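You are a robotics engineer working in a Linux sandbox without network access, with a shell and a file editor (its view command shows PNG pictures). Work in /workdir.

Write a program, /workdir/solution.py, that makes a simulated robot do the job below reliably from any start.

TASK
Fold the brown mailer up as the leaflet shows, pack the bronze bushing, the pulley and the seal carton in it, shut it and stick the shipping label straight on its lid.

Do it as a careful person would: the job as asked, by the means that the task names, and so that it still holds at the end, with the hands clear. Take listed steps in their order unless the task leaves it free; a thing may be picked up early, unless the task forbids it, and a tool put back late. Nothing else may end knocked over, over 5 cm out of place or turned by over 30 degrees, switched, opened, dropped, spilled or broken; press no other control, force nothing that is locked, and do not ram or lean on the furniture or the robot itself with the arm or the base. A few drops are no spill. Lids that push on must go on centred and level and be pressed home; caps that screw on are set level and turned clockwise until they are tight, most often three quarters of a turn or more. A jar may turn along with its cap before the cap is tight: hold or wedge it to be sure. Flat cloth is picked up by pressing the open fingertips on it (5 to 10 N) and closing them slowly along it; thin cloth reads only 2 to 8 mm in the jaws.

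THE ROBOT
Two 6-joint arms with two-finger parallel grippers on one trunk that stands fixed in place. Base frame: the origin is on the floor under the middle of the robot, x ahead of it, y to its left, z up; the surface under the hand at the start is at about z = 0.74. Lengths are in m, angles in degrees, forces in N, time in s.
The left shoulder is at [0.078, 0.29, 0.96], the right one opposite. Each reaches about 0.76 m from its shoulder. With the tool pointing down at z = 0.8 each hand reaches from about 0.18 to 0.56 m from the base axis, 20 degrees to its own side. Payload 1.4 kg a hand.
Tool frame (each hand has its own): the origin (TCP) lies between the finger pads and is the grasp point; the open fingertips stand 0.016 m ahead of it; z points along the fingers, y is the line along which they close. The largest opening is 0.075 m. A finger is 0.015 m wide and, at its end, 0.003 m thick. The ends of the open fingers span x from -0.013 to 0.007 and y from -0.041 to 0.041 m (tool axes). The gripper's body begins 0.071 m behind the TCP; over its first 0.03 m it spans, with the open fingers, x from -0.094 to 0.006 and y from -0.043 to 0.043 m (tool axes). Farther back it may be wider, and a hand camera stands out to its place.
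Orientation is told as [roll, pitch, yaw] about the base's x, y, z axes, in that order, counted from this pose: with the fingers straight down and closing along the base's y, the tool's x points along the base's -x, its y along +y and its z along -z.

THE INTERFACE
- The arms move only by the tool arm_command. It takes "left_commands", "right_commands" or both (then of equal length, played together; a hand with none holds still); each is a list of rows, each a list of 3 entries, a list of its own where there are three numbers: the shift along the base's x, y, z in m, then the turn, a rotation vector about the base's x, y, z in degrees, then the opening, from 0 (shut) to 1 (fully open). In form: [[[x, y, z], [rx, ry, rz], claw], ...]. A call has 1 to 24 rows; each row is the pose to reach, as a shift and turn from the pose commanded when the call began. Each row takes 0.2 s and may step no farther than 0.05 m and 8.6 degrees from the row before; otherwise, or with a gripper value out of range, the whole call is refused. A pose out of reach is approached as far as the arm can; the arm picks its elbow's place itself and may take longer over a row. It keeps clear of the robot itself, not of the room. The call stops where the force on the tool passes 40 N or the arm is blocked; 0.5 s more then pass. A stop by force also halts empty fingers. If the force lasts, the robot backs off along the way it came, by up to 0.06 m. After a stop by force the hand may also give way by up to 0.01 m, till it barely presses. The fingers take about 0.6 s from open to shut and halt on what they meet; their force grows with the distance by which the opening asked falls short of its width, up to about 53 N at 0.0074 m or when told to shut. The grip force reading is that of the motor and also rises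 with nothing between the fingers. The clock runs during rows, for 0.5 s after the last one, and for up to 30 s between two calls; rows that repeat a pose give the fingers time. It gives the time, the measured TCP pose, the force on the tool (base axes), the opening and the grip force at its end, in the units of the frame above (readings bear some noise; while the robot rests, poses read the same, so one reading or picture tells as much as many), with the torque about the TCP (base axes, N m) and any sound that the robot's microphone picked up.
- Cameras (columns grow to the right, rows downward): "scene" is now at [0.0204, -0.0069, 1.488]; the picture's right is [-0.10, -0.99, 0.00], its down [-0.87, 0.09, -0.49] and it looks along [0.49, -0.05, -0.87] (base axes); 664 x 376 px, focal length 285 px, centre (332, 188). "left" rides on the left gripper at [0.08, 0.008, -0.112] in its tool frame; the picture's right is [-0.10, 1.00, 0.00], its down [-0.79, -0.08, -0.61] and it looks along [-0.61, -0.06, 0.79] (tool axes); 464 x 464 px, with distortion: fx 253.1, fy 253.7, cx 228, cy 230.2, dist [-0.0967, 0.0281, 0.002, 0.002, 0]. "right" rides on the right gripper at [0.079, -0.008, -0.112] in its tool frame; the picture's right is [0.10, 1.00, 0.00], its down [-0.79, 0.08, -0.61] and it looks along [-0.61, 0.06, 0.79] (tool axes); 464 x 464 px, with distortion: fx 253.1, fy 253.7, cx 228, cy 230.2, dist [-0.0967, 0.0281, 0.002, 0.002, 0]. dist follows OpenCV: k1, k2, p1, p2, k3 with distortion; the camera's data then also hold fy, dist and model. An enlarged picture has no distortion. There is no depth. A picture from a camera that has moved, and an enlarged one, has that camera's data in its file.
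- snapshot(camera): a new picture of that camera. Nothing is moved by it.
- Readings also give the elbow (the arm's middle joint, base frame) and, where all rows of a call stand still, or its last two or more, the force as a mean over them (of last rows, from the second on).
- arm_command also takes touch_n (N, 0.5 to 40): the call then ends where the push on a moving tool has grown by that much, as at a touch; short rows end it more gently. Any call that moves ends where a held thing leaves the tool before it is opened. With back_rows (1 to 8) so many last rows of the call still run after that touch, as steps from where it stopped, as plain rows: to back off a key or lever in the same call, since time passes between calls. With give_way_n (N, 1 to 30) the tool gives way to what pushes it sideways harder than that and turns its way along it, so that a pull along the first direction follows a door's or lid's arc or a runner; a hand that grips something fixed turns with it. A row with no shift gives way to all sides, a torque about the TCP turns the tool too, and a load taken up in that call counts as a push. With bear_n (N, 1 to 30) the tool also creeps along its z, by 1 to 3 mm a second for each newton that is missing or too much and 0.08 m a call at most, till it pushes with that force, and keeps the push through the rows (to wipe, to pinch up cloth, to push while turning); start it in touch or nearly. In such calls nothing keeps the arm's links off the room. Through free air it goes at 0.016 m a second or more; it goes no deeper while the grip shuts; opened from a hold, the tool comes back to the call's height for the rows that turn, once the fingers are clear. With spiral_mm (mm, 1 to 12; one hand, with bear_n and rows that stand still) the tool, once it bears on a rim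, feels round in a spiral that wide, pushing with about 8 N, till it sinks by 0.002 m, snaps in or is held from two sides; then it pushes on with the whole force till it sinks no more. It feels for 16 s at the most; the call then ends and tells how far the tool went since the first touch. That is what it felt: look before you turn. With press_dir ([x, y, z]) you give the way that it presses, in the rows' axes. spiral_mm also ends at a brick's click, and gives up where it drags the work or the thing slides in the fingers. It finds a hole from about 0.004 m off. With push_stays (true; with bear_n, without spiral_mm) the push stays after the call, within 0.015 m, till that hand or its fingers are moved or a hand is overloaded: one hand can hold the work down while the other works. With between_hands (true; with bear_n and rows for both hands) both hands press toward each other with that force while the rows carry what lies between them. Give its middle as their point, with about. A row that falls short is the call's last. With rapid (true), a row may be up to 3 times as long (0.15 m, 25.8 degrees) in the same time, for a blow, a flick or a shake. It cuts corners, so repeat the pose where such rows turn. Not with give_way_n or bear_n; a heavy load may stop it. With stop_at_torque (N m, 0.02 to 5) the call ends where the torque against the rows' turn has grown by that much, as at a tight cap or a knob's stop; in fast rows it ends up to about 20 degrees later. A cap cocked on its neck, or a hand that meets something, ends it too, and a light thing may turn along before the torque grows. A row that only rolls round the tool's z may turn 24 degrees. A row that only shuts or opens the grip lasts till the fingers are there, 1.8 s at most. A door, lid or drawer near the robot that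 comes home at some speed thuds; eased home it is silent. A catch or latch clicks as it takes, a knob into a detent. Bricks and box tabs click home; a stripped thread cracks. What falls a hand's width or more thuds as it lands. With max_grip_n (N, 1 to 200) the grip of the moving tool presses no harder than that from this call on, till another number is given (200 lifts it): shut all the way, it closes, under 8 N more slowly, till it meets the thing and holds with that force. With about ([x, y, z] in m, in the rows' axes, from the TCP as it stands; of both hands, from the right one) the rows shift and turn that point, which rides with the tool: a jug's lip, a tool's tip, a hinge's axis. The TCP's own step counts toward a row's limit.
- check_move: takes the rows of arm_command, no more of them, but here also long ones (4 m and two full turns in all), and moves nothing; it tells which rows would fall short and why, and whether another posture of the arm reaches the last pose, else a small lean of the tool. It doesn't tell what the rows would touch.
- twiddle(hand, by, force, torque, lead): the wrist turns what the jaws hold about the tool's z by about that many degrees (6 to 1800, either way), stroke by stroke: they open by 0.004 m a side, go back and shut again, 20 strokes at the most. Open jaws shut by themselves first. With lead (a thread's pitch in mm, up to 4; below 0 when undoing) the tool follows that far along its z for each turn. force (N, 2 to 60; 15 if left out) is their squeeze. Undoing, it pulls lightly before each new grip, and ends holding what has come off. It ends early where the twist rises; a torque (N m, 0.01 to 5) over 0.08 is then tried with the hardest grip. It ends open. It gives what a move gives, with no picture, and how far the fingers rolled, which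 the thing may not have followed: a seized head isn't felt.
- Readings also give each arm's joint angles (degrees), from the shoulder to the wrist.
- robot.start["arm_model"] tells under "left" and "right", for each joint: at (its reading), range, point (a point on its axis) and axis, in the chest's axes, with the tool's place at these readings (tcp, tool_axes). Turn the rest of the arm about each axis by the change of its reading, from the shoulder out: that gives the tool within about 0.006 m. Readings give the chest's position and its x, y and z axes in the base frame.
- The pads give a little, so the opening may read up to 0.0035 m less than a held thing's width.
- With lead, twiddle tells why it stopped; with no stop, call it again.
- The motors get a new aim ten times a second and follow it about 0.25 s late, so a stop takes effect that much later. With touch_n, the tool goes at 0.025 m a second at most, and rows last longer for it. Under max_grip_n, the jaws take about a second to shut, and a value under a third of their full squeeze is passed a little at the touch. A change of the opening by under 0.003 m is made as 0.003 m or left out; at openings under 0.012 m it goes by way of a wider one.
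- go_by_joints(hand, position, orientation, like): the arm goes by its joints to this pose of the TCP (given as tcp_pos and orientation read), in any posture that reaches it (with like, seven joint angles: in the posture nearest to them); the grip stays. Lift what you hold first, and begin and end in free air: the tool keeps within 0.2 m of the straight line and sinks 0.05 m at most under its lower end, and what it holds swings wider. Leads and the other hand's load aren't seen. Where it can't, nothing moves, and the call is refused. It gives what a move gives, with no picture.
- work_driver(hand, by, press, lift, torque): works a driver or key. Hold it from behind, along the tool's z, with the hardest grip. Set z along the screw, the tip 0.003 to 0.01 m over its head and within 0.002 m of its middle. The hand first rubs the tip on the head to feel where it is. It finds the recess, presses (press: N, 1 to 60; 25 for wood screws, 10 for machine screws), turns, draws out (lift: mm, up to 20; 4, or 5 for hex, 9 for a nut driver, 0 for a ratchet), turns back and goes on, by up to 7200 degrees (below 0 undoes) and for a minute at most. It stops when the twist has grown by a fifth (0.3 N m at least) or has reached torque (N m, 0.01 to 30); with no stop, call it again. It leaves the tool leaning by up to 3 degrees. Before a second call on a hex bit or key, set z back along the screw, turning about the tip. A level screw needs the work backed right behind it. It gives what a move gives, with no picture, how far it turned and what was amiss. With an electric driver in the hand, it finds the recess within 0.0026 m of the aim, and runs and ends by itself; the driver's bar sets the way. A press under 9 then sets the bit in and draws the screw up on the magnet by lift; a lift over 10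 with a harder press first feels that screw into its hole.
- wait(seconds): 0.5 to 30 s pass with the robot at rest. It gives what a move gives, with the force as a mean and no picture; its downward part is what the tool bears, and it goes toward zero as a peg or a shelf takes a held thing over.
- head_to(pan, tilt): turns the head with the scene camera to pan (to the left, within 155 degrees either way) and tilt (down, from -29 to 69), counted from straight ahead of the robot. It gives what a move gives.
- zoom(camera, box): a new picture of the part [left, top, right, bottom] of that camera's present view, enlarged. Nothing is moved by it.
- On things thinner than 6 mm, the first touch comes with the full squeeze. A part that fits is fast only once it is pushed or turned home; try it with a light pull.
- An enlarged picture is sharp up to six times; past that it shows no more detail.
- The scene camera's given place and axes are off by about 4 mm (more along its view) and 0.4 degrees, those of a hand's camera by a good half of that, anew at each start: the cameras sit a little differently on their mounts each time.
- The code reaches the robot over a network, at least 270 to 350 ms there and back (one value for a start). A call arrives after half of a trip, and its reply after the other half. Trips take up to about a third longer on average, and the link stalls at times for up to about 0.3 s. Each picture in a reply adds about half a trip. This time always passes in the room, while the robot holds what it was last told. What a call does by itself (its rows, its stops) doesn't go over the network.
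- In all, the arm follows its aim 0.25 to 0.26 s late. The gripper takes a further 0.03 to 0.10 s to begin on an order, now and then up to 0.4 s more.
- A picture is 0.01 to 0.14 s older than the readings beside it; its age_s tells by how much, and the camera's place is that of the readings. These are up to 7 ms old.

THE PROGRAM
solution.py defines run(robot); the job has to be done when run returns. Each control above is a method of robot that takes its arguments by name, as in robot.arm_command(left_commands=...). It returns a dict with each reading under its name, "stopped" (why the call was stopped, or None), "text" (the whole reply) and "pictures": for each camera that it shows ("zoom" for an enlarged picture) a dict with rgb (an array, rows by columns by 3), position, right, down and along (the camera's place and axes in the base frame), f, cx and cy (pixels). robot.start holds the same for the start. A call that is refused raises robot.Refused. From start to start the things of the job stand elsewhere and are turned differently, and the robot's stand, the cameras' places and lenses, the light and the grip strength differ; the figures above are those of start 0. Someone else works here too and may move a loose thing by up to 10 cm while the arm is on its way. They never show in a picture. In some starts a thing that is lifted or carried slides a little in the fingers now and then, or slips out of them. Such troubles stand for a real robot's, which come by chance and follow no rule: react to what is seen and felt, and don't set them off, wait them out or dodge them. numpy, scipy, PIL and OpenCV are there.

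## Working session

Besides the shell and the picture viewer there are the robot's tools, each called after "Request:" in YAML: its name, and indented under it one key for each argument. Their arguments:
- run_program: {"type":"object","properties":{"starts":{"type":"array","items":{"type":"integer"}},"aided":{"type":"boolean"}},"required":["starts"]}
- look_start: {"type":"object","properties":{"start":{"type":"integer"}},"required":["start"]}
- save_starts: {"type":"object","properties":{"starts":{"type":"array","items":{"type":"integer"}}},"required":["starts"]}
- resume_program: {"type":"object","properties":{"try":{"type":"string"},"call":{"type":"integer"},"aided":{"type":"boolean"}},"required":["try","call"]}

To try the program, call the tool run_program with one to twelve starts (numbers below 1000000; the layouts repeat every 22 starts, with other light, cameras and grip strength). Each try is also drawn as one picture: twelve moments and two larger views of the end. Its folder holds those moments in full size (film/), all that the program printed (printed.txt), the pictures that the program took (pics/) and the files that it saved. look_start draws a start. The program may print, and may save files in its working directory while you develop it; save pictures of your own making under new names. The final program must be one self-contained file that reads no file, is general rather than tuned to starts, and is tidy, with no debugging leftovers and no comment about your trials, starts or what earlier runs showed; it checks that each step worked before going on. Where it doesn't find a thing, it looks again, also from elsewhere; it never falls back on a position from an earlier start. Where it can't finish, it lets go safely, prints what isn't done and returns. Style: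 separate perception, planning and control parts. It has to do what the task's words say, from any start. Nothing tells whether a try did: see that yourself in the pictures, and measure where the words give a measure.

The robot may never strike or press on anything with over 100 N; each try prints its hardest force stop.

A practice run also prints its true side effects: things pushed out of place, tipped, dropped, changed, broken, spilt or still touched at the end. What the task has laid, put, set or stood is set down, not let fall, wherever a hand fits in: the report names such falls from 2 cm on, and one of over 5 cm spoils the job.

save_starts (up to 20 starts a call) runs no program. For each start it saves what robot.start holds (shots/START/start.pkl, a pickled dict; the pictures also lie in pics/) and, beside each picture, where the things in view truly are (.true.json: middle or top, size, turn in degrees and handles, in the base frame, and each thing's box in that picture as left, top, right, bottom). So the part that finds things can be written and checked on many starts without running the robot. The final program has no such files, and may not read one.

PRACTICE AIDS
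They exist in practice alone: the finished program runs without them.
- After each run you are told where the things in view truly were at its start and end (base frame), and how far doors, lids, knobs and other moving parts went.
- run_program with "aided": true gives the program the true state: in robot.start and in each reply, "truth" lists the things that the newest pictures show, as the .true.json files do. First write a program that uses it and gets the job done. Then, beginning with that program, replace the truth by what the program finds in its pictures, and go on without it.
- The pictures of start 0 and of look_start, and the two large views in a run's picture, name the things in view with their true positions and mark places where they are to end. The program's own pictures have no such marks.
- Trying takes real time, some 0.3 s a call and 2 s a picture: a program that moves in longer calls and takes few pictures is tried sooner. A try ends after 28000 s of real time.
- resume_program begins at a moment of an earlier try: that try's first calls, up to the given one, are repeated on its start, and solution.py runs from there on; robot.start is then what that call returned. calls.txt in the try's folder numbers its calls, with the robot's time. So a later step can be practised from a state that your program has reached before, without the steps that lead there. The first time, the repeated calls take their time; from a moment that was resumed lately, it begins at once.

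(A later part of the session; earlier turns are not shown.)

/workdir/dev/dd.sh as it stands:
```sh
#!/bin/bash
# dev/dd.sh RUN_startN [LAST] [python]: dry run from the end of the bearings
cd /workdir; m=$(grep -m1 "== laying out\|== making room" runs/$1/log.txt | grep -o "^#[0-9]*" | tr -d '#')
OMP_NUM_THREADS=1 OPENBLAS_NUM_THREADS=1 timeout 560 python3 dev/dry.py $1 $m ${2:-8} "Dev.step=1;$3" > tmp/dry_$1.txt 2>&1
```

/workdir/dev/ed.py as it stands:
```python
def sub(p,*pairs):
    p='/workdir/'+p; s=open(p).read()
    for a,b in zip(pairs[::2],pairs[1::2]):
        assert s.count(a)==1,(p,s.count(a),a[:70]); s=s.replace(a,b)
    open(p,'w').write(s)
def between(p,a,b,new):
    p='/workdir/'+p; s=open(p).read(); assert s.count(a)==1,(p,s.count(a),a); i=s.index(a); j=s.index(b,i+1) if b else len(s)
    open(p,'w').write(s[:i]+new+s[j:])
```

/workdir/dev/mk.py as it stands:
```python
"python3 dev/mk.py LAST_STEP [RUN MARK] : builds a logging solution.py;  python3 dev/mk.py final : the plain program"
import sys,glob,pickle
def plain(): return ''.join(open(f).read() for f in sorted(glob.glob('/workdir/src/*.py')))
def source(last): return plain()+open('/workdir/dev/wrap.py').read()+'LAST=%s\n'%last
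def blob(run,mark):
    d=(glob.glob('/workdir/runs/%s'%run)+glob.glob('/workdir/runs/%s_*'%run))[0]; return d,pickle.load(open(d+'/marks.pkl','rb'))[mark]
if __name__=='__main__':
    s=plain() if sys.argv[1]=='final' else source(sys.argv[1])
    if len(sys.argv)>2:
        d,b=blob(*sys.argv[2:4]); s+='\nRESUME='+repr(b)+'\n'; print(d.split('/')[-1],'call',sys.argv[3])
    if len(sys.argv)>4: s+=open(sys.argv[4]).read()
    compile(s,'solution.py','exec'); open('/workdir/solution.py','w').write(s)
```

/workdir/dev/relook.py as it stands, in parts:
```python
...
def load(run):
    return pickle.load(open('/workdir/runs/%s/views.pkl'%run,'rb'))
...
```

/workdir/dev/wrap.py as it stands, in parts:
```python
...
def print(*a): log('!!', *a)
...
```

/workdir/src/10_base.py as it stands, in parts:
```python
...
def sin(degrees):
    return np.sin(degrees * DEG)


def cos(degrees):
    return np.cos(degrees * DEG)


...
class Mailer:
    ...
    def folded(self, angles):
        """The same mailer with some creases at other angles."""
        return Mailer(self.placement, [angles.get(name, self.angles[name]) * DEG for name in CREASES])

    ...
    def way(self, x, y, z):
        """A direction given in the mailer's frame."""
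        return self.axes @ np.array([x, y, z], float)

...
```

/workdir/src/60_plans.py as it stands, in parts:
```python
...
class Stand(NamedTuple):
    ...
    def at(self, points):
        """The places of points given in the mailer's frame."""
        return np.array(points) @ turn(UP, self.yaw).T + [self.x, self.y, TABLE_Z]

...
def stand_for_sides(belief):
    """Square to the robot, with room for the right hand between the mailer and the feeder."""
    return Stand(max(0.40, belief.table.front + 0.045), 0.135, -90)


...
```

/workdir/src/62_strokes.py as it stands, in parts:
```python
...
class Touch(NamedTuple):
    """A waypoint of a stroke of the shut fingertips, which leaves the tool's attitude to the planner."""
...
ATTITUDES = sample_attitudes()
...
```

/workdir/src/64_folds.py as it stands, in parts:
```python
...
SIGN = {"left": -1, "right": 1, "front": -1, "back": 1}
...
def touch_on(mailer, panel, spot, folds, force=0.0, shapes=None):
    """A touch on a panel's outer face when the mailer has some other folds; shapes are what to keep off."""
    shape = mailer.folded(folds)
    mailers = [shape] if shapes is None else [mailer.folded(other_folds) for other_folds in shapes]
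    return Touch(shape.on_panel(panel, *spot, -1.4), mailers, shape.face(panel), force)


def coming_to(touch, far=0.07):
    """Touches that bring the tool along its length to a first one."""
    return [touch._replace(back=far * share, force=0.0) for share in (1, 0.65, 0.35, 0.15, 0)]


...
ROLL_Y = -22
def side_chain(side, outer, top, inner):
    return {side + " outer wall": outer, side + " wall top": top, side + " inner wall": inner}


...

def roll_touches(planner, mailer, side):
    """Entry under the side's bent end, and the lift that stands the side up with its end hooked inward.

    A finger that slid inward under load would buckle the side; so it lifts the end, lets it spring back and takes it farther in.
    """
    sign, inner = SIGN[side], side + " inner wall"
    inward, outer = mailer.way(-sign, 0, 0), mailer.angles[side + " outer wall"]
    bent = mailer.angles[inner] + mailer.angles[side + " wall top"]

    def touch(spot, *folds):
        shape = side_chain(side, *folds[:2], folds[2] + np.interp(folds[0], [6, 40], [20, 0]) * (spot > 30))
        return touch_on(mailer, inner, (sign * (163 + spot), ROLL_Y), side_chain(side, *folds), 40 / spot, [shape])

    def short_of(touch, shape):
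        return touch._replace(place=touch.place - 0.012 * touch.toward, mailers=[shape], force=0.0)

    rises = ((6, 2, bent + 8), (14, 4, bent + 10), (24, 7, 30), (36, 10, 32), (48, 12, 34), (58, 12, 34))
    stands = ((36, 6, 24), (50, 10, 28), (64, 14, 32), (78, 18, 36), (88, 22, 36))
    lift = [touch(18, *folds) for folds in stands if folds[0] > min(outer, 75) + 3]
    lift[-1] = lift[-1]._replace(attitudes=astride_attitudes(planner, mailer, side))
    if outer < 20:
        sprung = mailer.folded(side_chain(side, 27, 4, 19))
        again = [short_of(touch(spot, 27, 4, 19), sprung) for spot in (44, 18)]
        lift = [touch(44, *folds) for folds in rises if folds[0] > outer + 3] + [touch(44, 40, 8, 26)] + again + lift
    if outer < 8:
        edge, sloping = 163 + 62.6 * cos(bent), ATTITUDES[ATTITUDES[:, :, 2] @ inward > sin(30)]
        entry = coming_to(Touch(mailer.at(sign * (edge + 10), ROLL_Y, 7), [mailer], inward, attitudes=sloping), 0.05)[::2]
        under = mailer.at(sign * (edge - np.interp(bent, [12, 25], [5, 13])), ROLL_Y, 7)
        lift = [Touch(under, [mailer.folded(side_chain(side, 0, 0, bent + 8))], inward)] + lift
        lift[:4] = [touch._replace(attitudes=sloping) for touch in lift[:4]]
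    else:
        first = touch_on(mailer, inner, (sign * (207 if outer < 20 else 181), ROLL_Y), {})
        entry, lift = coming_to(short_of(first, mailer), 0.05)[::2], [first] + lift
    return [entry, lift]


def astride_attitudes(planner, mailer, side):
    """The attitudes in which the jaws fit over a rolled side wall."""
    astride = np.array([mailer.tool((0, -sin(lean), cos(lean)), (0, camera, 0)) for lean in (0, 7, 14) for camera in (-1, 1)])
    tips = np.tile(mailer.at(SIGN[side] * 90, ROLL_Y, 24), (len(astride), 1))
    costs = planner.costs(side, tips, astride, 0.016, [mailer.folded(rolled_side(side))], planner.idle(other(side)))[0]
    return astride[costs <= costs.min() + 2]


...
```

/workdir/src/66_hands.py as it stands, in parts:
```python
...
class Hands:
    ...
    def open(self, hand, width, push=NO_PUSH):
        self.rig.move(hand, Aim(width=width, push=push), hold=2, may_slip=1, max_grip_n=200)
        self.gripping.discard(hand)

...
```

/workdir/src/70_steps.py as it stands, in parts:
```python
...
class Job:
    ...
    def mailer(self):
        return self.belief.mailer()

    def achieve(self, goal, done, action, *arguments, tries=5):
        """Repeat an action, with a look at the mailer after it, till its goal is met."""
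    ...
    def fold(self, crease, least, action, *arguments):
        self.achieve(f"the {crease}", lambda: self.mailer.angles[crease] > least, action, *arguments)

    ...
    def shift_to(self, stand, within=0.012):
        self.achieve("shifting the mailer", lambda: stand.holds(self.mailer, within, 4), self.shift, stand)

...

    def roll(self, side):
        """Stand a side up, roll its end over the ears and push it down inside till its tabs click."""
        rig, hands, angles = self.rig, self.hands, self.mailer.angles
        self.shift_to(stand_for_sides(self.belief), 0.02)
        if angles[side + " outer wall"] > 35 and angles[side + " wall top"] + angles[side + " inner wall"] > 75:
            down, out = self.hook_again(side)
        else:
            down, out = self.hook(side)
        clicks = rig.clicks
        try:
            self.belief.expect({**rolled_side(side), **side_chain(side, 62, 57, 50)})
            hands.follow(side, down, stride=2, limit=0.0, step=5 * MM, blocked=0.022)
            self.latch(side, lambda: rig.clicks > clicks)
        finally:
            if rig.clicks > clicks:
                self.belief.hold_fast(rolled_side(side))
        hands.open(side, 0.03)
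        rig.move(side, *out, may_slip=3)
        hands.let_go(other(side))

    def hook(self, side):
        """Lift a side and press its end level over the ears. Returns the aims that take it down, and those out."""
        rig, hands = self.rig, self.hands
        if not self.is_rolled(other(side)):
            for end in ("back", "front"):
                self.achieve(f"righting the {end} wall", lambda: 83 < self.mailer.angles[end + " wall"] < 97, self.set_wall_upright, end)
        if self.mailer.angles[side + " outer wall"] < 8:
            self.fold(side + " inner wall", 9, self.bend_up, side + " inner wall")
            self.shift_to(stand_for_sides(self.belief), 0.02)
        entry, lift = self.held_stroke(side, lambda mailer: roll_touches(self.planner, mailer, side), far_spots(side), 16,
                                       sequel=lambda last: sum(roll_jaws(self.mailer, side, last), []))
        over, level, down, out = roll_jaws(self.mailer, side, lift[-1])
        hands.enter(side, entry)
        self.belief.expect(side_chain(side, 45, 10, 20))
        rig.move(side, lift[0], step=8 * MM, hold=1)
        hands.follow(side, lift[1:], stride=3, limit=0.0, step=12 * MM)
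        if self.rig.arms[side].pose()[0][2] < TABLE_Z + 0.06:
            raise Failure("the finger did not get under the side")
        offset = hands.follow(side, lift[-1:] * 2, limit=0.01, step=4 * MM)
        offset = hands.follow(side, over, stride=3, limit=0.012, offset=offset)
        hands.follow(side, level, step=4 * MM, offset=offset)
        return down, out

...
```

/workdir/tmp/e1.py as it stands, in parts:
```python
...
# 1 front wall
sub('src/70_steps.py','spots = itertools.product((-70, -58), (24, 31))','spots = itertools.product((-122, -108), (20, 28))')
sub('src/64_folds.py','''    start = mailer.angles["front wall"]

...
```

```bash
cd /workdir && python3 - <<'E'
import sys; sys.path.insert(0,'dev')
from ed import *
between('src/64_folds.py','def roll_touches(','def astride_attitudes(','''def roll_touches(planner, mailer, side):
    """Entry under the side's bent end, and the lift that stands the side up with its end hooked inward.

    A finger that slid inward under load would buckle the side; so it lifts the end, lets it spring back and takes it farther in.
    An end that is bent sharply would only fold over, but it lets the finger far in at once.
    """
    sign, inner, inward = SIGN[side], side + " inner wall", mailer.way(-SIGN[side], 0, 0)
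    outer, top, end = (mailer.angles[crease] for crease in side_chain(side, 0, 0, 0))
    bent, sharp = top + end, max(top, end, top + end) > 34

    def touch(spot, *folds):
        shape = side_chain(side, *folds[:2], folds[2] + np.interp(folds[0], [6, 40], [20, 0]) * (spot > 30))
        return touch_on(mailer, inner, (sign * (163 + spot), ROLL_Y), side_chain(side, *folds), 40 / spot, [shape])

    def short_of(touch, shape):
        return touch._replace(place=touch.place - 0.012 * touch.toward, mailers=[shape], force=0.0)

    rises = ((6, 2, bent + 8), (14, 4, bent + 10), (24, 7, 30), (36, 10, 32), (48, 12, 34), (58, 12, 34))
    stands = ((18, 36, 6, 24), (18, 50, 10, 28), (20, 64, 14, 32), (24, 78, 18, 36), (27, 88, 22, 36))
    if sharp:
        top = np.clip(top, 6, 45)
        stands = [(15, angle, top, np.clip(bent + 12, 55, 80) - top) for angle in (6, 14, 24, 36, 50, 64, 78, 88)]
    lift = [touch(*stand) for stand in stands if stand[1] > min(outer, 75) + 3]
    lift[-1] = lift[-1]._replace(attitudes=astride_attitudes(planner, mailer, side))
    shallow = outer < 20 and not sharp
    if shallow:
        sprung = mailer.folded(side_chain(side, 27, 4, 19))
        again = [short_of(touch(spot, 27, 4, 19), sprung) for spot in (44, 18)]
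        lift = [touch(44, *folds) for folds in rises if folds[0] > outer + 3] + [touch(44, 40, 8, 26)] + again + lift
    if outer < 8:
        edge, sloping = 163 + 62.6 * cos(bent), ATTITUDES[ATTITUDES[:, :, 2] @ inward > sin(30)]
        entry = coming_to(Touch(mailer.at(sign * (edge + 10), ROLL_Y, 7), [mailer], inward, attitudes=sloping), 0.05)[::2]
        under = mailer.at(sign * (176 if sharp else edge - np.interp(bent, [12, 25], [5, 13])), ROLL_Y, 7)
        lift = [Touch(under, [mailer.folded(side_chain(side, 0, 0, max(bent + 8, 55 * sharp)))], inward)] + lift
        lift[:4] = [touch._replace(attitudes=sloping) for touch in lift[:4]]
    else:
        first = touch_on(mailer, inner, (sign * (207 if shallow else 181), ROLL_Y), {})
        entry, lift = coming_to(short_of(first, mailer), 0.05)[::2], [first] + lift
    return [entry, lift]


''')
sub('src/70_steps.py','''            self.fold(side + " inner wall", 9, self.bend_up, side + " inner wall")
''','''            self.achieve(f"the {side} inner wall", lambda: self.bend_of(side) > 9, self.bend_up, side + " inner wall")
''','''        rig, hands, angles = self.rig, self.hands, self.mailer.angles
        self.shift_to(stand_for_sides(self.belief), 0.02)
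        if angles[side + " outer wall"] > 35 and angles[side + " wall top"] + angles[side + " inner wall"] > 75:
''','''        rig, hands = self.rig, self.hands
        self.shift_to(stand_for_sides(self.belief), 0.02)
        if self.mailer.angles[side + " outer wall"] > 35 and self.bend_of(side) > 75:
''','''    def roll(self, side):
''','''    def bend_of(self, side):
        """The angle between a side's outer wall and its inner one."""
        return self.mailer.angles[side + " wall top"] + self.mailer.angles[side + " inner wall"]

    def roll(self, side):
''')
E
cat dev/dry.py | head -70
```

```text
"python3 dev/dry.py RUN MARK [LAST] [python] : runs the plans with an ideal robot and ideal card"
import sys,os; sys.path.insert(0,'/workdir/dev'); import mk,pickle,numpy as np
os.makedirs('/workdir/tmp/dry%d'%os.getpid(),exist_ok=True); os.chdir('/workdir/tmp/dry%d'%os.getpid())
exec(compile(mk.source(sys.argv[3] if len(sys.argv)>3 else 8),'solution.py','exec'))
def log(*a): builtins.print('  '*Dev.depth+' '.join(map(str,a)),flush=True)
Dev.tell=float(os.environ.get('TELL',8))
class R:
    start=pickle.load(open('/workdir/shots/5/start.pkl','rb')); Refused=KeyError
job=Dev.job=Job(R()); restore_state(job,mk.blob(*sys.argv[1:3])[1]); B=job.belief
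def play(s,rows,hold=0,may_slip=0,**o):
    n=max(map(len,rows.values())); gap=1; mar=99; low=9; body=9
    for k in range(n):
        for h,r in rows.items(): a=s.arms[h]; a.row=r[min(k,len(r)-1)]; a.joints=a.row.wanted; a.width=max(a.row.width,getattr(Dev,'held',{}).get(h,0)); mar=min(mar,a.chain.margin(a.joints))
        L={h:a.balls() for h,a in s.arms.items()}
        gap=min(gap,gap_between(*L.values())); low=min([low]+[(L[h][66:,2]-L[h][66:,3]).min()-TABLE_Z for h in rows]); body=min([body]+[room_to_body(s.arms[h].chain.balls(s.arms[h].row.command,s.arms[h].width)[:-12]).min() for h in rows])
    Dev.n+=1
    if gap<0.022 or mar<4 or low<0.008 or body<-0.006: log('!',[f.name for f in traceback.extract_stack()[-5:-1]],list(rows),'gap %.0f margin %.0f low %.0f body %.0f'%(gap*1e3,mar,low*1e3,body*1e3))
    return {}
Rig.play=play; Rig.settle=Rig.turn_head=Rig.wait=Rig.resync=lambda *a,**k:None
def look(s,**k): B.trust(B.mean[:22].copy(),.01,3,2); B.seen=B.mean[:22].copy()
def glance(s): B.seen[:6]=B.mean[:6]
Eyes.look,Eyes.glance=look,glance
Eyes.find=lambda s,n:B.things[n]; Eyes.sight_from=lambda s,h,n,*a:B.things[n]
Eyes.spot=lambda s,n,near,reach=.05:Sighting(near,job.mailer.yaw,float(reach>.04))
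_grip=Hands.grip
def grip(s,h,f,width=0.0,push=NO_PUSH):
    t=job.planner.target; Dev.held={h:Dev.cw-.002 if t in PARTS else .058 if width else 0}; job.rig.clicks+=1; return _grip(s,h,f,width,push)
_pc=plan_carry
def plan_carry(*a):
    c=_pc(*a); Dev.cw=c.width; return c
_open=Hands.open
def open_(s,*a): Dev.held={}; _open(s,*a)
Hands.grip,Hands.open=grip,open_
if len(sys.argv)>4: exec(sys.argv[4])
t=time.time()
for Dev.step,(name,step) in list(enumerate(job.steps()))[Dev.step:LAST+1]:
    log('#%d == %s (%.0f s)'%(Dev.n,name,time.time()-t)); step()
log('ok',Dev.n,'%.0f s'%(time.time()-t))
```

```bash
cd /workdir && python3 dev/mk.py 8; python3 -c "
import pickle; print(sorted(k for k in map(int,pickle.load(open('runs/117_start124/marks.pkl','rb'))) if k>470))"; export OMP_NUM_THREADS=1 OPENBLAS_NUM_THREADS=1; (TELL=3 timeout 300 python3 dev/dry.py 117_start124 540 4 "Dev.step=4; print({k:round(v) for k,v in job.mailer.angles.items() if 'right' in k})" > tmp/dry_a.txt 2>&1 & bash dev/dd.sh 116_start203; wait); cut -c1-170 tmp/dry_a.txt | head -30; grep -i -E "trouble|fail|crash|Error|^ok|^ *cost|^ *! " tmp/dry_116_start203.txt | cut -c1-130 | uniq | tail -14
```

```text
[474, 540, 591, 659, 712]
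!! {'right front ear': 88, 'right back ear': 90, 'right outer wall': 3, 'right wall top': -27, 'right inner wall': 51, 'right lid wing': 0}
#540 == rolling the side walls (0 s)
#540 > the right side wall
  cost left 7 hold<held_stroke
#566 > the left side wall
  #566 > the left inner wall
    cost left 6 best_option<best_option
    pinch left [-163.  -28.] z [0.0, 0.34, -0.94] tilt 36 cost 5.7
  cost right 19 hold<held_stroke
ok 602 7 s
  cost left 8 stroke<held_stroke
  ! ['held_stroke', 'hold_down', 'move', 'move_together'] ['right'] gap 314 margin 33 low 30 body -7
  cost left 8 stroke<held_stroke
  ! ['let_go', 'withdraw', 'move', 'move_together'] ['right'] gap 167 margin 33 low 30 body -7
    cost right 9 stroke<held_stroke
  cost left 12 hold<held_stroke
  cost right 29 hold<held_stroke
    cost left 10 best_option<best_option
  cost left 17 best_option<best_option
  cost left 8 best_option<best_option
ok 592 68 s
```

Request:
run_program:
  starts: [124,21,132,203,204,206,209,210,213,214,217,218]
  aided: true

```text
start 124: the program ran to its end; ended at 2112 s after 929 calls; force stops 0; side effects: none; picture: runs/118_start124/film.png
truly, at the start (base frame, m): brown mailer middle [0.425, -0.04, 0.741], turned -87.0 degrees; bronze bushing middle [0.616, 0.253, 0.749], turned 130.0 degrees; brown mailer inside top [0.429, -0.04, 0.743], turned -87.0 degrees; pulley middle [0.391, 0.333, 0.748], turned -80.0 degrees; seal carton middle [0.477, 0.256, 0.748], turned 62.0 degrees; shipping label middle [0.513, -0.358, 0.815], turned -93.0 degrees; brown mailer front wall middle [0.342, -0.045, 0.741], turned to 0.0 degrees (shut 90.0, open 0.0); brown mailer right front ear middle [0.349, -0.157, 0.741], turned to -0.0 degrees (shut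 90.0, open 0.0); brown mailer right outer wall middle [0.431, -0.165, 0.741], turned to -0.0 degrees (shut 90.0, open 0.0); brown mailer left front ear middle [0.337, 0.068, 0.741], turned to -0.0 degrees (shut 90.0, open 0.0); brown mailer right wall top middle [0.433, -0.2, 0.741], turned to -0.0 degrees (shut 90.0, open 0.0); brown mailer right inner wall middle [0.435, -0.234, 0.741], turned to -0.0 degrees (shut 90.0, open 0.0); brown mailer back wall middle [0.508, -0.036, 0.741], turned to -0.0 degrees (shut 90.0, open 0.0); brown mailer left outer wall middle [0.418, 0.085, 0.741], turned to -0.0 degrees (shut 90.0, open 0.0); brown mailer right back ear middle [0.512, -0.148, 0.741], turned to 0.0 degrees (shut 90.0, open 0.0); brown mailer left wall top middle [0.416, 0.12, 0.741], turned to -0.0 degrees (shut 90.0, open 0.0)
truly, at the end (base frame, m): brown mailer middle [0.405, 0.029, 0.741], turned -91.0 degrees; bronze bushing middle [0.42, 0.083, 0.752], turned 123.0 degrees; shipping label middle [0.409, 0.004, 0.804], turned -92.0 degrees; label feeder middle [0.561, -0.361, 0.777], turned -93.0 degrees; brown mailer left wall top middle [0.407, 0.119, 0.805], turned to 81.5 degrees (shut 90.0, open 0.0)
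truly, parts that move: brown mailer front wall turns from 90 (shut) to 0 (open) degrees: 0 at the start, 0 to 160.3 on the way, 89.2 at the end; brown mailer right front ear turns from 90 (shut) to 0 (open) degrees: -0 at the start, -69.7 to 172 on the way, 89.5 at the end; brown mailer right outer wall turns from 90 (shut) to 0 (open) degrees: -0 at the start, -0.1 to 90.8 on the way, 89.6 at the end; brown mailer left front ear turns from 90 (shut) to 0 (open) degrees: -0 at the start, -69.7 to 172 on the way, 89.5 at the end; brown mailer right wall top turns from 90 (shut) to 0 (open) degrees: -0 at the start, -0.2 to 93.1 on the way, 83.2 at the end; brown mailer right inner wall turns from 90 (shut) to 0 (open) degrees: -0 at the start, -0 to 110.8 on the way, 96.1 at the end; brown mailer back wall turns from 90 (shut) to 0 (open) degrees: -0 at the start, -0 to 159.3 on the way, 91.2 at the end; brown mailer left outer wall turns from 90 (shut) to 0 (open) degrees: -0 at the start, -0.7 to 90.6 on the way, 89.6 at the end

start 21: the program ran to its end; ended at 2149 s after 870 calls; force stops 0; side effects: none; picture: runs/118_start21/film.png
truly, at the start (base frame, m): brown mailer middle [0.494, -0.153, 0.741], turned 26.0 degrees; bronze bushing middle [0.506, 0.258, 0.749], turned 156.0 degrees; brown mailer inside top [0.493, -0.149, 0.743], turned 26.0 degrees; pulley middle [0.532, 0.158, 0.748], turned 57.0 degrees; seal carton middle [0.312, 0.337, 0.748], turned 2.0 degrees; shipping label middle [0.389, -0.375, 0.815], turned -84.0 degrees; brown mailer left back ear middle [0.357, -0.129, 0.741], turned to 0.0 degrees (shut 90.0, open 0.0); brown mailer left outer wall middle [0.382, -0.207, 0.741], turned to -0.0 degrees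 (shut 90.0, open 0.0); brown mailer left wall top middle [0.35, -0.223, 0.741], turned to -0.0 degrees (shut 90.0, open 0.0); brown mailer left inner wall middle [0.32, -0.237, 0.741], turned to -0.0 degrees (shut 90.0, open 0.0); brown mailer left lid wing middle [0.328, -0.051, 0.741], turned to 0.0 degrees (shut 90.0, open 0.0); brown mailer left front ear middle [0.429, -0.275, 0.741], turned to -0.0 degrees (shut 90.0, open 0.0); brown mailer back wall middle [0.458, -0.078, 0.741], turned to -0.0 degrees (shut 90.0, open 0.0); brown mailer tuck flap middle [0.388, 0.065, 0.741], turned to -0.0 degrees (shut 90.0, open 0.0); brown mailer lid middle [0.422, -0.005, 0.741], turned to -0.0 degrees (shut 90.0, open 0.0); label feeder middle [0.436, -0.37, 0.777], turned -84.0 degrees
truly, at the end (base frame, m): brown mailer middle [0.398, 0.119, 0.741], turned -84.0 degrees; bronze bushing middle [0.417, 0.441, 0.749], turned -172.0 degrees; brown mailer inside top [0.402, 0.119, 0.743], turned -84.0 degrees; pulley middle [0.529, 0.398, 0.748], turned 88.0 degrees; seal carton middle [0.483, 0.497, 0.748], turned -72.0 degrees; shipping label middle [0.389, -0.375, 0.815], turned -84.0 degrees; label feeder middle [0.436, -0.37, 0.777], turned -84.0 degrees; brown mailer left wall top middle [0.383, 0.251, 0.794], turned to 35.6 degrees (shut 90.0, open 0.0); brown mailer left inner wall middle [0.387, 0.223, 0.808], turned to 72.7 degrees (shut 90.0, open 0.0); brown mailer left lid wing middle [0.455, 0.231, 0.851], turned to -1.4 degrees (shut 90.0, open 0.0); brown mailer left outer wall middle [0.386, 0.231, 0.766], turned to 51.4 degrees (shut 90.0, open 0.0); brown mailer left front ear middle [0.359, 0.205, 0.772], turned to 89.5 degrees (shut 90.0, open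 0.0); brown mailer left back ear middle [0.416, 0.212, 0.771], turned to 89.1 degrees (shut 90.0, open 0.0); brown mailer tuck flap middle [0.483, 0.128, 0.926], turned to 19.0 degrees (shut 90.0, open 0.0); brown mailer front wall middle [0.346, 0.113, 0.773], turned to 89.0 degrees (shut 90.0, open 0.0); brown mailer lid middle [0.466, 0.127, 0.851], turned to -20.8 degrees (shut 90.0, open 0.0)
truly, parts that move: brown mailer left back ear turns from 90 (shut) to 0 (open) degrees: 0 at the start, -71.4 to 172 on the way, 89.1 at the end; brown mailer left outer wall turns from 90 (shut) to 0 (open) degrees: -0 at the start, -0.1 to 90.6 on the way, 51.4 at the end; brown mailer left wall top turns from 90 (shut) to 0 (open) degrees: -0 at the start, -0.5 to 69.1 on the way, 35.6 at the end; brown mailer left inner wall turns from 90 (shut) to 0 (open) degrees: -0 at the start, -0.1 to 121.1 on the way, 72.7 at the end; brown mailer left lid wing turns from 90 (shut) to 0 (open) degrees: 0 at the start, -1.5 to 5 on the way, -1.4 at the end; brown mailer left front ear turns from 90 (shut) to 0 (open) degrees: -0 at the start, -78.8 to 172 on the way, 89.5 at the end; brown mailer back wall turns from 90 (shut) to 0 (open) degrees: -0 at the start, -0 to 159 on the way, 90.6 at the end; brown mailer tuck flap turns from 90 (shut) to 0 (open) degrees: -0 at the start, -0 to 52.8 on the way, 19 at the end

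start 132: the program ran to its end; ended at 290 s after 139 calls; force stops 0; side effects: none; picture: runs/118_start132/film.png
truly, at the start (base frame, m): brown mailer middle [0.463, -0.066, 0.741], turned -105.0 degrees; bronze bushing middle [0.603, 0.104, 0.749], turned 174.0 degrees; brown mailer inside top [0.467, -0.067, 0.743], turned -105.0 degrees; pulley middle [0.301, 0.223, 0.748], turned 62.0 degrees; seal carton middle [0.385, 0.219, 0.748], turned -57.0 degrees; shipping label middle [0.402, -0.423, 0.815], turned -96.0 degrees; brown mailer left front ear middle [0.414, 0.064, 0.741], turned to -0.0 degrees (shut 90.0, open 0.0); brown mailer right front ear middle [0.355, -0.153, 0.741], turned to -0.0 degrees (shut 90.0, open 0.0); brown mailer front wall middle [0.383, -0.044, 0.741], turned to 0.0 degrees (shut 90.0, open 0.0); brown mailer left outer wall middle [0.496, 0.055, 0.741], turned to -0.0 degrees (shut 90.0, open 0.0); brown mailer left wall top middle [0.505, 0.088, 0.741], turned to -0.0 degrees (shut 90.0, open 0.0); brown mailer right outer wall middle [0.43, -0.187, 0.741], turned to -0.0 degrees (shut 90.0, open 0.0); brown mailer right wall top middle [0.421, -0.22, 0.741], turned to -0.0 degrees (shut 90.0, open 0.0); brown mailer right inner wall middle [0.412, -0.253, 0.741], turned to -0.0 degrees (shut 90.0, open 0.0); brown mailer left inner wall middle [0.514, 0.121, 0.741], turned to -0.0 degrees (shut 90.0, open 0.0); brown mailer right back ear middle [0.512, -0.196, 0.741], turned to 0.0 degrees (shut 90.0, open 0.0)
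truly, at the end (base frame, m): brown mailer middle [0.463, -0.066, 0.741], turned -105.0 degrees; bronze bushing middle [0.603, 0.104, 0.749], turned 174.0 degrees; brown mailer inside top [0.467, -0.067, 0.743], turned -105.0 degrees; pulley middle [0.352, 0.169, 0.748], turned 63.0 degrees; seal carton middle [0.385, 0.219, 0.748], turned -57.0 degrees; shipping label middle [0.402, -0.423, 0.815], turned -96.0 degrees; label feeder middle [0.449, -0.428, 0.777], turned -96.0 degrees; brown mailer right inner wall middle [0.412, -0.253, 0.741], turned to -0.0 degrees (shut 90.0, open 0.0); brown mailer right wall top middle [0.421, -0.22, 0.741], turned to -0.0 degrees (shut 90.0, open 0.0); brown mailer right outer wall middle [0.43, -0.187, 0.741], turned to -0.0 degrees (shut 90.0, open 0.0); brown mailer right front ear middle [0.355, -0.153, 0.741], turned to -0.0 degrees (shut 90.0, open 0.0)
truly, parts that move: brown mailer left front ear turns from 90 (shut) to 0 (open) degrees: -0 at the start, -0 to -0 on the way, -0 at the end; brown mailer right front ear turns from 90 (shut) to 0 (open) degrees: -0 at the start, -0 to -0 on the way, -0 at the end; brown mailer front wall turns from 90 (shut) to 0 (open) degrees: 0 at the start, 0 to 0 on the way, 0 at the end; brown mailer left outer wall turns from 90 (shut) to 0 (open) degrees: -0 at the start, -0 to -0 on the way, -0 at the end; brown mailer left wall top turns from 90 (shut) to 0 (open) degrees: -0 at the start, -0 to -0 on the way, -0 at the end; brown mailer right outer wall turns from 90 (shut) to 0 (open) degrees: -0 at the start, -0 to -0 on the way, -0 at the end; brown mailer right wall top turns from 90 (shut) to 0 (open) degrees: -0 at the start, -0 to -0 on the way, -0 at the end; brown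 mailer right inner wall turns from 90 (shut) to 0 (open) degrees: -0 at the start, -0 to -0 on the way, -0 at the end

start 203: the program ran to its end; ended at 2256 s after 968 calls; force stops 0; side effects: none; picture: runs/118_start203/film.png
truly, at the start (base frame, m): brown mailer middle [0.353, 0.16, 0.741], turned -91.0 degrees; bronze bushing middle [0.293, 0.471, 0.749], turned 61.0 degrees; brown mailer inside top [0.357, 0.16, 0.743], turned -91.0 degrees; pulley middle [0.457, 0.446, 0.748], turned 45.0 degrees; seal carton middle [0.604, 0.356, 0.748], turned 109.0 degrees; shipping label middle [0.375, -0.267, 0.815], turned -94.0 degrees; brown mailer right front ear middle [0.269, 0.05, 0.741], turned to -0.0 degrees (shut 90.0, open 0.0); brown mailer right outer wall middle [0.35, 0.035, 0.741], turned to -0.0 degrees (shut 90.0, open 0.0); brown mailer right wall top middle [0.349, 0.0, 0.741], turned to -0.0 degrees (shut 90.0, open 0.0); brown mailer right inner wall middle [0.348, -0.034, 0.741], turned to -0.0 degrees (shut 90.0, open 0.0); brown mailer front wall middle [0.27, 0.162, 0.741], turned to 0.0 degrees (shut 90.0, open 0.0); brown mailer right back ear middle [0.432, 0.046, 0.741], turned to 0.0 degrees (shut 90.0, open 0.0); brown mailer left front ear middle [0.274, 0.275, 0.741], turned to -0.0 degrees (shut 90.0, open 0.0); brown mailer left outer wall middle [0.356, 0.285, 0.741], turned to -0.0 degrees (shut 90.0, open 0.0); brown mailer left wall top middle [0.357, 0.32, 0.741], turned to -0.0 degrees (shut 90.0, open 0.0); brown mailer back wall middle [0.436, 0.158, 0.741], turned to -0.0 degrees (shut 90.0, open 0.0)
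truly, at the end (base frame, m): brown mailer middle [0.406, 0.036, 0.741], turned -90.0 degrees; bronze bushing middle [0.428, 0.09, 0.752], turned 161.0 degrees; shipping label middle [0.412, 0.013, 0.804], turned -92.0 degrees; label feeder middle [0.423, -0.27, 0.777], turned -94.0 degrees; brown mailer left wall top middle [0.407, 0.126, 0.805], turned to 79.1 degrees (shut 90.0, open 0.0); brown mailer left outer wall middle [0.407, 0.129, 0.773], turned to 89.7 degrees (shut 90.0, open 0.0); brown mailer left inner wall middle [0.407, 0.122, 0.775], turned to 100.1 degrees (shut 90.0, open 0.0)
truly, parts that move: brown mailer right front ear turns from 90 (shut) to 0 (open) degrees: -0 at the start, -78.8 to 172 on the way, 89.5 at the end; brown mailer right outer wall turns from 90 (shut) to 0 (open) degrees: -0 at the start, -0.1 to 90.6 on the way, 89.6 at the end; brown mailer right wall top turns from 90 (shut) to 0 (open) degrees: -0 at the start, -0.5 to 98.1 on the way, 81.7 at the end; brown mailer right inner wall turns from 90 (shut) to 0 (open) degrees: -0 at the start, -0 to 111.2 on the way, 97.6 at the end; brown mailer front wall turns from 90 (shut) to 0 (open) degrees: 0 at the start, -0.1 to 163.2 on the way, 89.2 at the end; brown mailer right back ear turns from 90 (shut) to 0 (open) degrees: 0 at the start, -27.3 to 164.8 on the way, 89.5 at the end; brown mailer left front ear turns from 90 (shut) to 0 (open) degrees: -0 at the start, -78.8 to 172 on the way, 89.5 at the end; brown mailer left outer wall turns from 90 (shut) to 0 (open) degrees: -0 at the start, -0.1 to 90.6 on the way, 89.7 at the end

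start 204: the program ran to its end; ended at 1829 s after 760 calls; force stops 1, the hardest at 43 N; side effects: none; picture: runs/118_start204/film.png
truly, at the start (base frame, m): brown mailer middle [0.545, 0.021, 0.741], turned 80.0 degrees; bronze bushing middle [0.336, 0.26, 0.749], turned -6.0 degrees; brown mailer inside top [0.541, 0.022, 0.743], turned 80.0 degrees; pulley middle [0.624, 0.361, 0.748], turned 3.0 degrees; seal carton middle [0.437, 0.252, 0.748], turned 59.0 degrees; shipping label middle [0.448, -0.389, 0.815], turned -59.0 degrees; brown mailer left lid wing middle [0.365, -0.054, 0.741], turned to 0.0 degrees (shut 90.0, open 0.0); brown mailer right lid wing middle [0.401, 0.153, 0.741], turned to 0.0 degrees (shut 90.0, open 0.0); brown mailer tuck flap middle [0.307, 0.063, 0.741], turned to -0.0 degrees (shut 90.0, open 0.0); brown mailer left back ear middle [0.446, -0.076, 0.741], turned to 0.0 degrees (shut 90.0, open 0.0); brown mailer lid middle [0.383, 0.049, 0.741], turned to -0.0 degrees (shut 90.0, open 0.0); brown mailer right back ear middle [0.484, 0.146, 0.741], turned to 0.0 degrees (shut 90.0, open 0.0); brown mailer back wall middle [0.463, 0.036, 0.741], turned to -0.0 degrees (shut 90.0, open 0.0); brown mailer left outer wall middle [0.524, -0.102, 0.741], turned to -0.0 degrees (shut 90.0, open 0.0); brown mailer left wall top middle [0.518, -0.136, 0.741], turned to -0.0 degrees (shut 90.0, open 0.0); brown mailer left inner wall middle [0.512, -0.17, 0.741], turned to -0.0 degrees (shut 90.0, open 0.0)
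truly, at the end (base frame, m): brown mailer middle [0.397, 0.133, 0.741], turned -90.0 degrees; bronze bushing middle [0.481, 0.501, 0.749], turned 43.0 degrees; brown mailer inside top [0.401, 0.133, 0.743], turned -90.0 degrees; pulley middle [0.325, 0.521, 0.748], turned 86.0 degrees; seal carton middle [0.415, 0.529, 0.748], turned 164.0 degrees; shipping label middle [0.448, -0.389, 0.815], turned -59.0 degrees; brown mailer left wall top middle [0.397, 0.265, 0.795], turned to 37.2 degrees (shut 90.0, open 0.0); label feeder middle [0.489, -0.365, 0.777], turned -59.0 degrees; brown mailer left inner wall middle [0.397, 0.236, 0.807], turned to 73.4 degrees (shut 90.0, open 0.0); brown mailer left lid wing middle [0.464, 0.238, 0.851], turned to 1.2 degrees (shut 90.0, open 0.0); brown mailer left outer wall middle [0.397, 0.246, 0.766], turned to 51.9 degrees (shut 90.0, open 0.0); brown mailer left front ear middle [0.368, 0.223, 0.772], turned to 89.6 degrees (shut 90.0, open 0.0); brown mailer left back ear middle [0.425, 0.223, 0.771], turned to 89.1 degrees (shut 90.0, open 0.0); brown mailer front wall middle [0.345, 0.133, 0.773], turned to 89.2 degrees (shut 90.0, open 0.0); brown mailer tuck flap middle [0.482, 0.133, 0.926], turned to 19.8 degrees (shut 90.0, open 0.0); brown mailer lid middle [0.465, 0.133, 0.851], turned to -21.1 degrees (shut 90.0, open 0.0)
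truly, parts that move: brown mailer left lid wing turns from 90 (shut) to 0 (open) degrees: 0 at the start, 0 to 5 on the way, 1.2 at the end; brown mailer right lid wing turns from 90 (shut) to 0 (open) degrees: 0 at the start, 0 to 1.2 on the way, 1 at the end; brown mailer tuck flap turns from 90 (shut) to 0 (open) degrees: -0 at the start, -0 to 54.1 on the way, 19.8 at the end; brown mailer left back ear turns from 90 (shut) to 0 (open) degrees: 0 at the start, -64.3 to 172 on the way, 89.1 at the end; brown mailer lid turns from 90 (shut) to 0 (open) degrees: -0 at the start, -41.9 to 12.7 on the way, -21.1 at the end; brown mailer right back ear turns from 90 (shut) to 0 (open) degrees: 0 at the start, -67.2 to 172 on the way, 89.5 at the end; brown mailer back wall turns from 90 (shut) to 0 (open) degrees: -0 at the start, -0.4 to 157.7 on the way, 90.9 at the end; brown mailer left outer wall turns from 90 (shut) to 0 (open) degrees: -0 at the start, -0.1 to 90.6 on the way, 51.9 at the end

start 206: the program ran to its end; ended at 1771 s after 725 calls; force stops 0; side effects: none; picture: runs/118_start206/film.png
truly, at the start (base frame, m): brown mailer middle [0.4, 0.041, 0.741], turned -87.0 degrees; bronze bushing middle [0.482, 0.262, 0.749], turned 91.0 degrees; brown mailer inside top [0.404, 0.042, 0.743], turned -87.0 degrees; pulley middle [0.33, 0.369, 0.748], turned -67.0 degrees; seal carton middle [0.437, 0.341, 0.748], turned 1.0 degrees; shipping label middle [0.413, -0.282, 0.815], turned -88.0 degrees; brown mailer right front ear middle [0.325, -0.076, 0.741], turned to -0.0 degrees (shut 90.0, open 0.0); brown mailer front wall middle [0.317, 0.037, 0.741], turned to 0.0 degrees (shut 90.0, open 0.0); brown mailer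 left inner wall middle [0.388, 0.235, 0.741], turned to -0.0 degrees (shut 90.0, open 0.0); brown mailer left front ear middle [0.312, 0.149, 0.741], turned to -0.0 degrees (shut 90.0, open 0.0); brown mailer left wall top middle [0.39, 0.201, 0.741], turned to -0.0 degrees (shut 90.0, open 0.0); brown mailer right outer wall middle [0.407, -0.083, 0.741], turned to -0.0 degrees (shut 90.0, open 0.0); brown mailer left outer wall middle [0.393, 0.166, 0.741], turned to -0.0 degrees (shut 90.0, open 0.0); brown mailer right wall top middle [0.409, -0.118, 0.741], turned to -0.0 degrees (shut 90.0, open 0.0); brown mailer right inner wall middle [0.411, -0.152, 0.741], turned to -0.0 degrees (shut 90.0, open 0.0); brown mailer left back ear middle [0.475, 0.159, 0.741], turned to 0.0 degrees (shut 90.0, open 0.0)
truly, at the end (base frame, m): brown mailer middle [0.401, 0.125, 0.741], turned -90.0 degrees; bronze bushing middle [0.404, 0.592, 0.749], turned 125.0 degrees; brown mailer inside top [0.405, 0.125, 0.743], turned -90.0 degrees; pulley middle [0.27, 0.577, 0.748], turned -30.0 degrees; seal carton middle [0.343, 0.531, 0.748], turned 1.0 degrees; shipping label middle [0.413, -0.282, 0.815], turned -88.0 degrees; brown mailer left inner wall middle [0.401, 0.319, 0.742], turned to -0.0 degrees (shut 90.0, open 0.0); brown mailer left wall top middle [0.401, 0.285, 0.742], turned to 0.3 degrees (shut 90.0, open 0.0); brown mailer left lid wing middle [0.463, 0.23, 0.853], turned to 1.1 degrees (shut 90.0, open 0.0); label feeder middle [0.461, -0.28, 0.777], turned -88.0 degrees; brown mailer left front ear middle [0.372, 0.213, 0.772], turned to 95.3 degrees (shut 90.0, open 0.0); brown mailer left outer wall middle [0.401, 0.25, 0.742], turned to 0.1 degrees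 (shut 90.0, open 0.0); brown mailer left back ear middle [0.429, 0.214, 0.771], turned to 92.6 degrees (shut 90.0, open 0.0); brown mailer tuck flap middle [0.472, 0.125, 0.928], turned to 25.4 degrees (shut 90.0, open 0.0); brown mailer front wall middle [0.349, 0.125, 0.773], turned to 89.0 degrees (shut 90.0, open 0.0); brown mailer lid middle [0.464, 0.125, 0.853], turned to -16.3 degrees (shut 90.0, open 0.0)
truly, parts that move: brown mailer right front ear turns from 90 (shut) to 0 (open) degrees: -0 at the start, -78.4 to 172 on the way, 89.9 at the end; brown mailer front wall turns from 90 (shut) to 0 (open) degrees: 0 at the start, 0 to 162.8 on the way, 89 at the end; brown mailer left inner wall turns from 90 (shut) to 0 (open) degrees: -0 at the start, -0 to -0 on the way, -0 at the end; brown mailer left front ear turns from 90 (shut) to 0 (open) degrees: -0 at the start, -78.4 to 172 on the way, 95.3 at the end; brown mailer left wall top turns from 90 (shut) to 0 (open) degrees: -0 at the start, -0 to 0.4 on the way, 0.3 at the end; brown mailer right outer wall turns from 90 (shut) to 0 (open) degrees: -0 at the start, -0.1 to 90.6 on the way, 51.9 at the end; brown mailer left outer wall turns from 90 (shut) to 0 (open) degrees: -0 at the start, -0 to 2.5 on the way, 0.1 at the end; brown mailer right wall top turns from 90 (shut) to 0 (open) degrees: -0 at the start, -1.1 to 64.9 on the way, 36.7 at the end

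start 209: the program ran to its end; ended at 2235 s after 967 calls; force stops 0; side effects: none; picture: runs/118_start209/film.png
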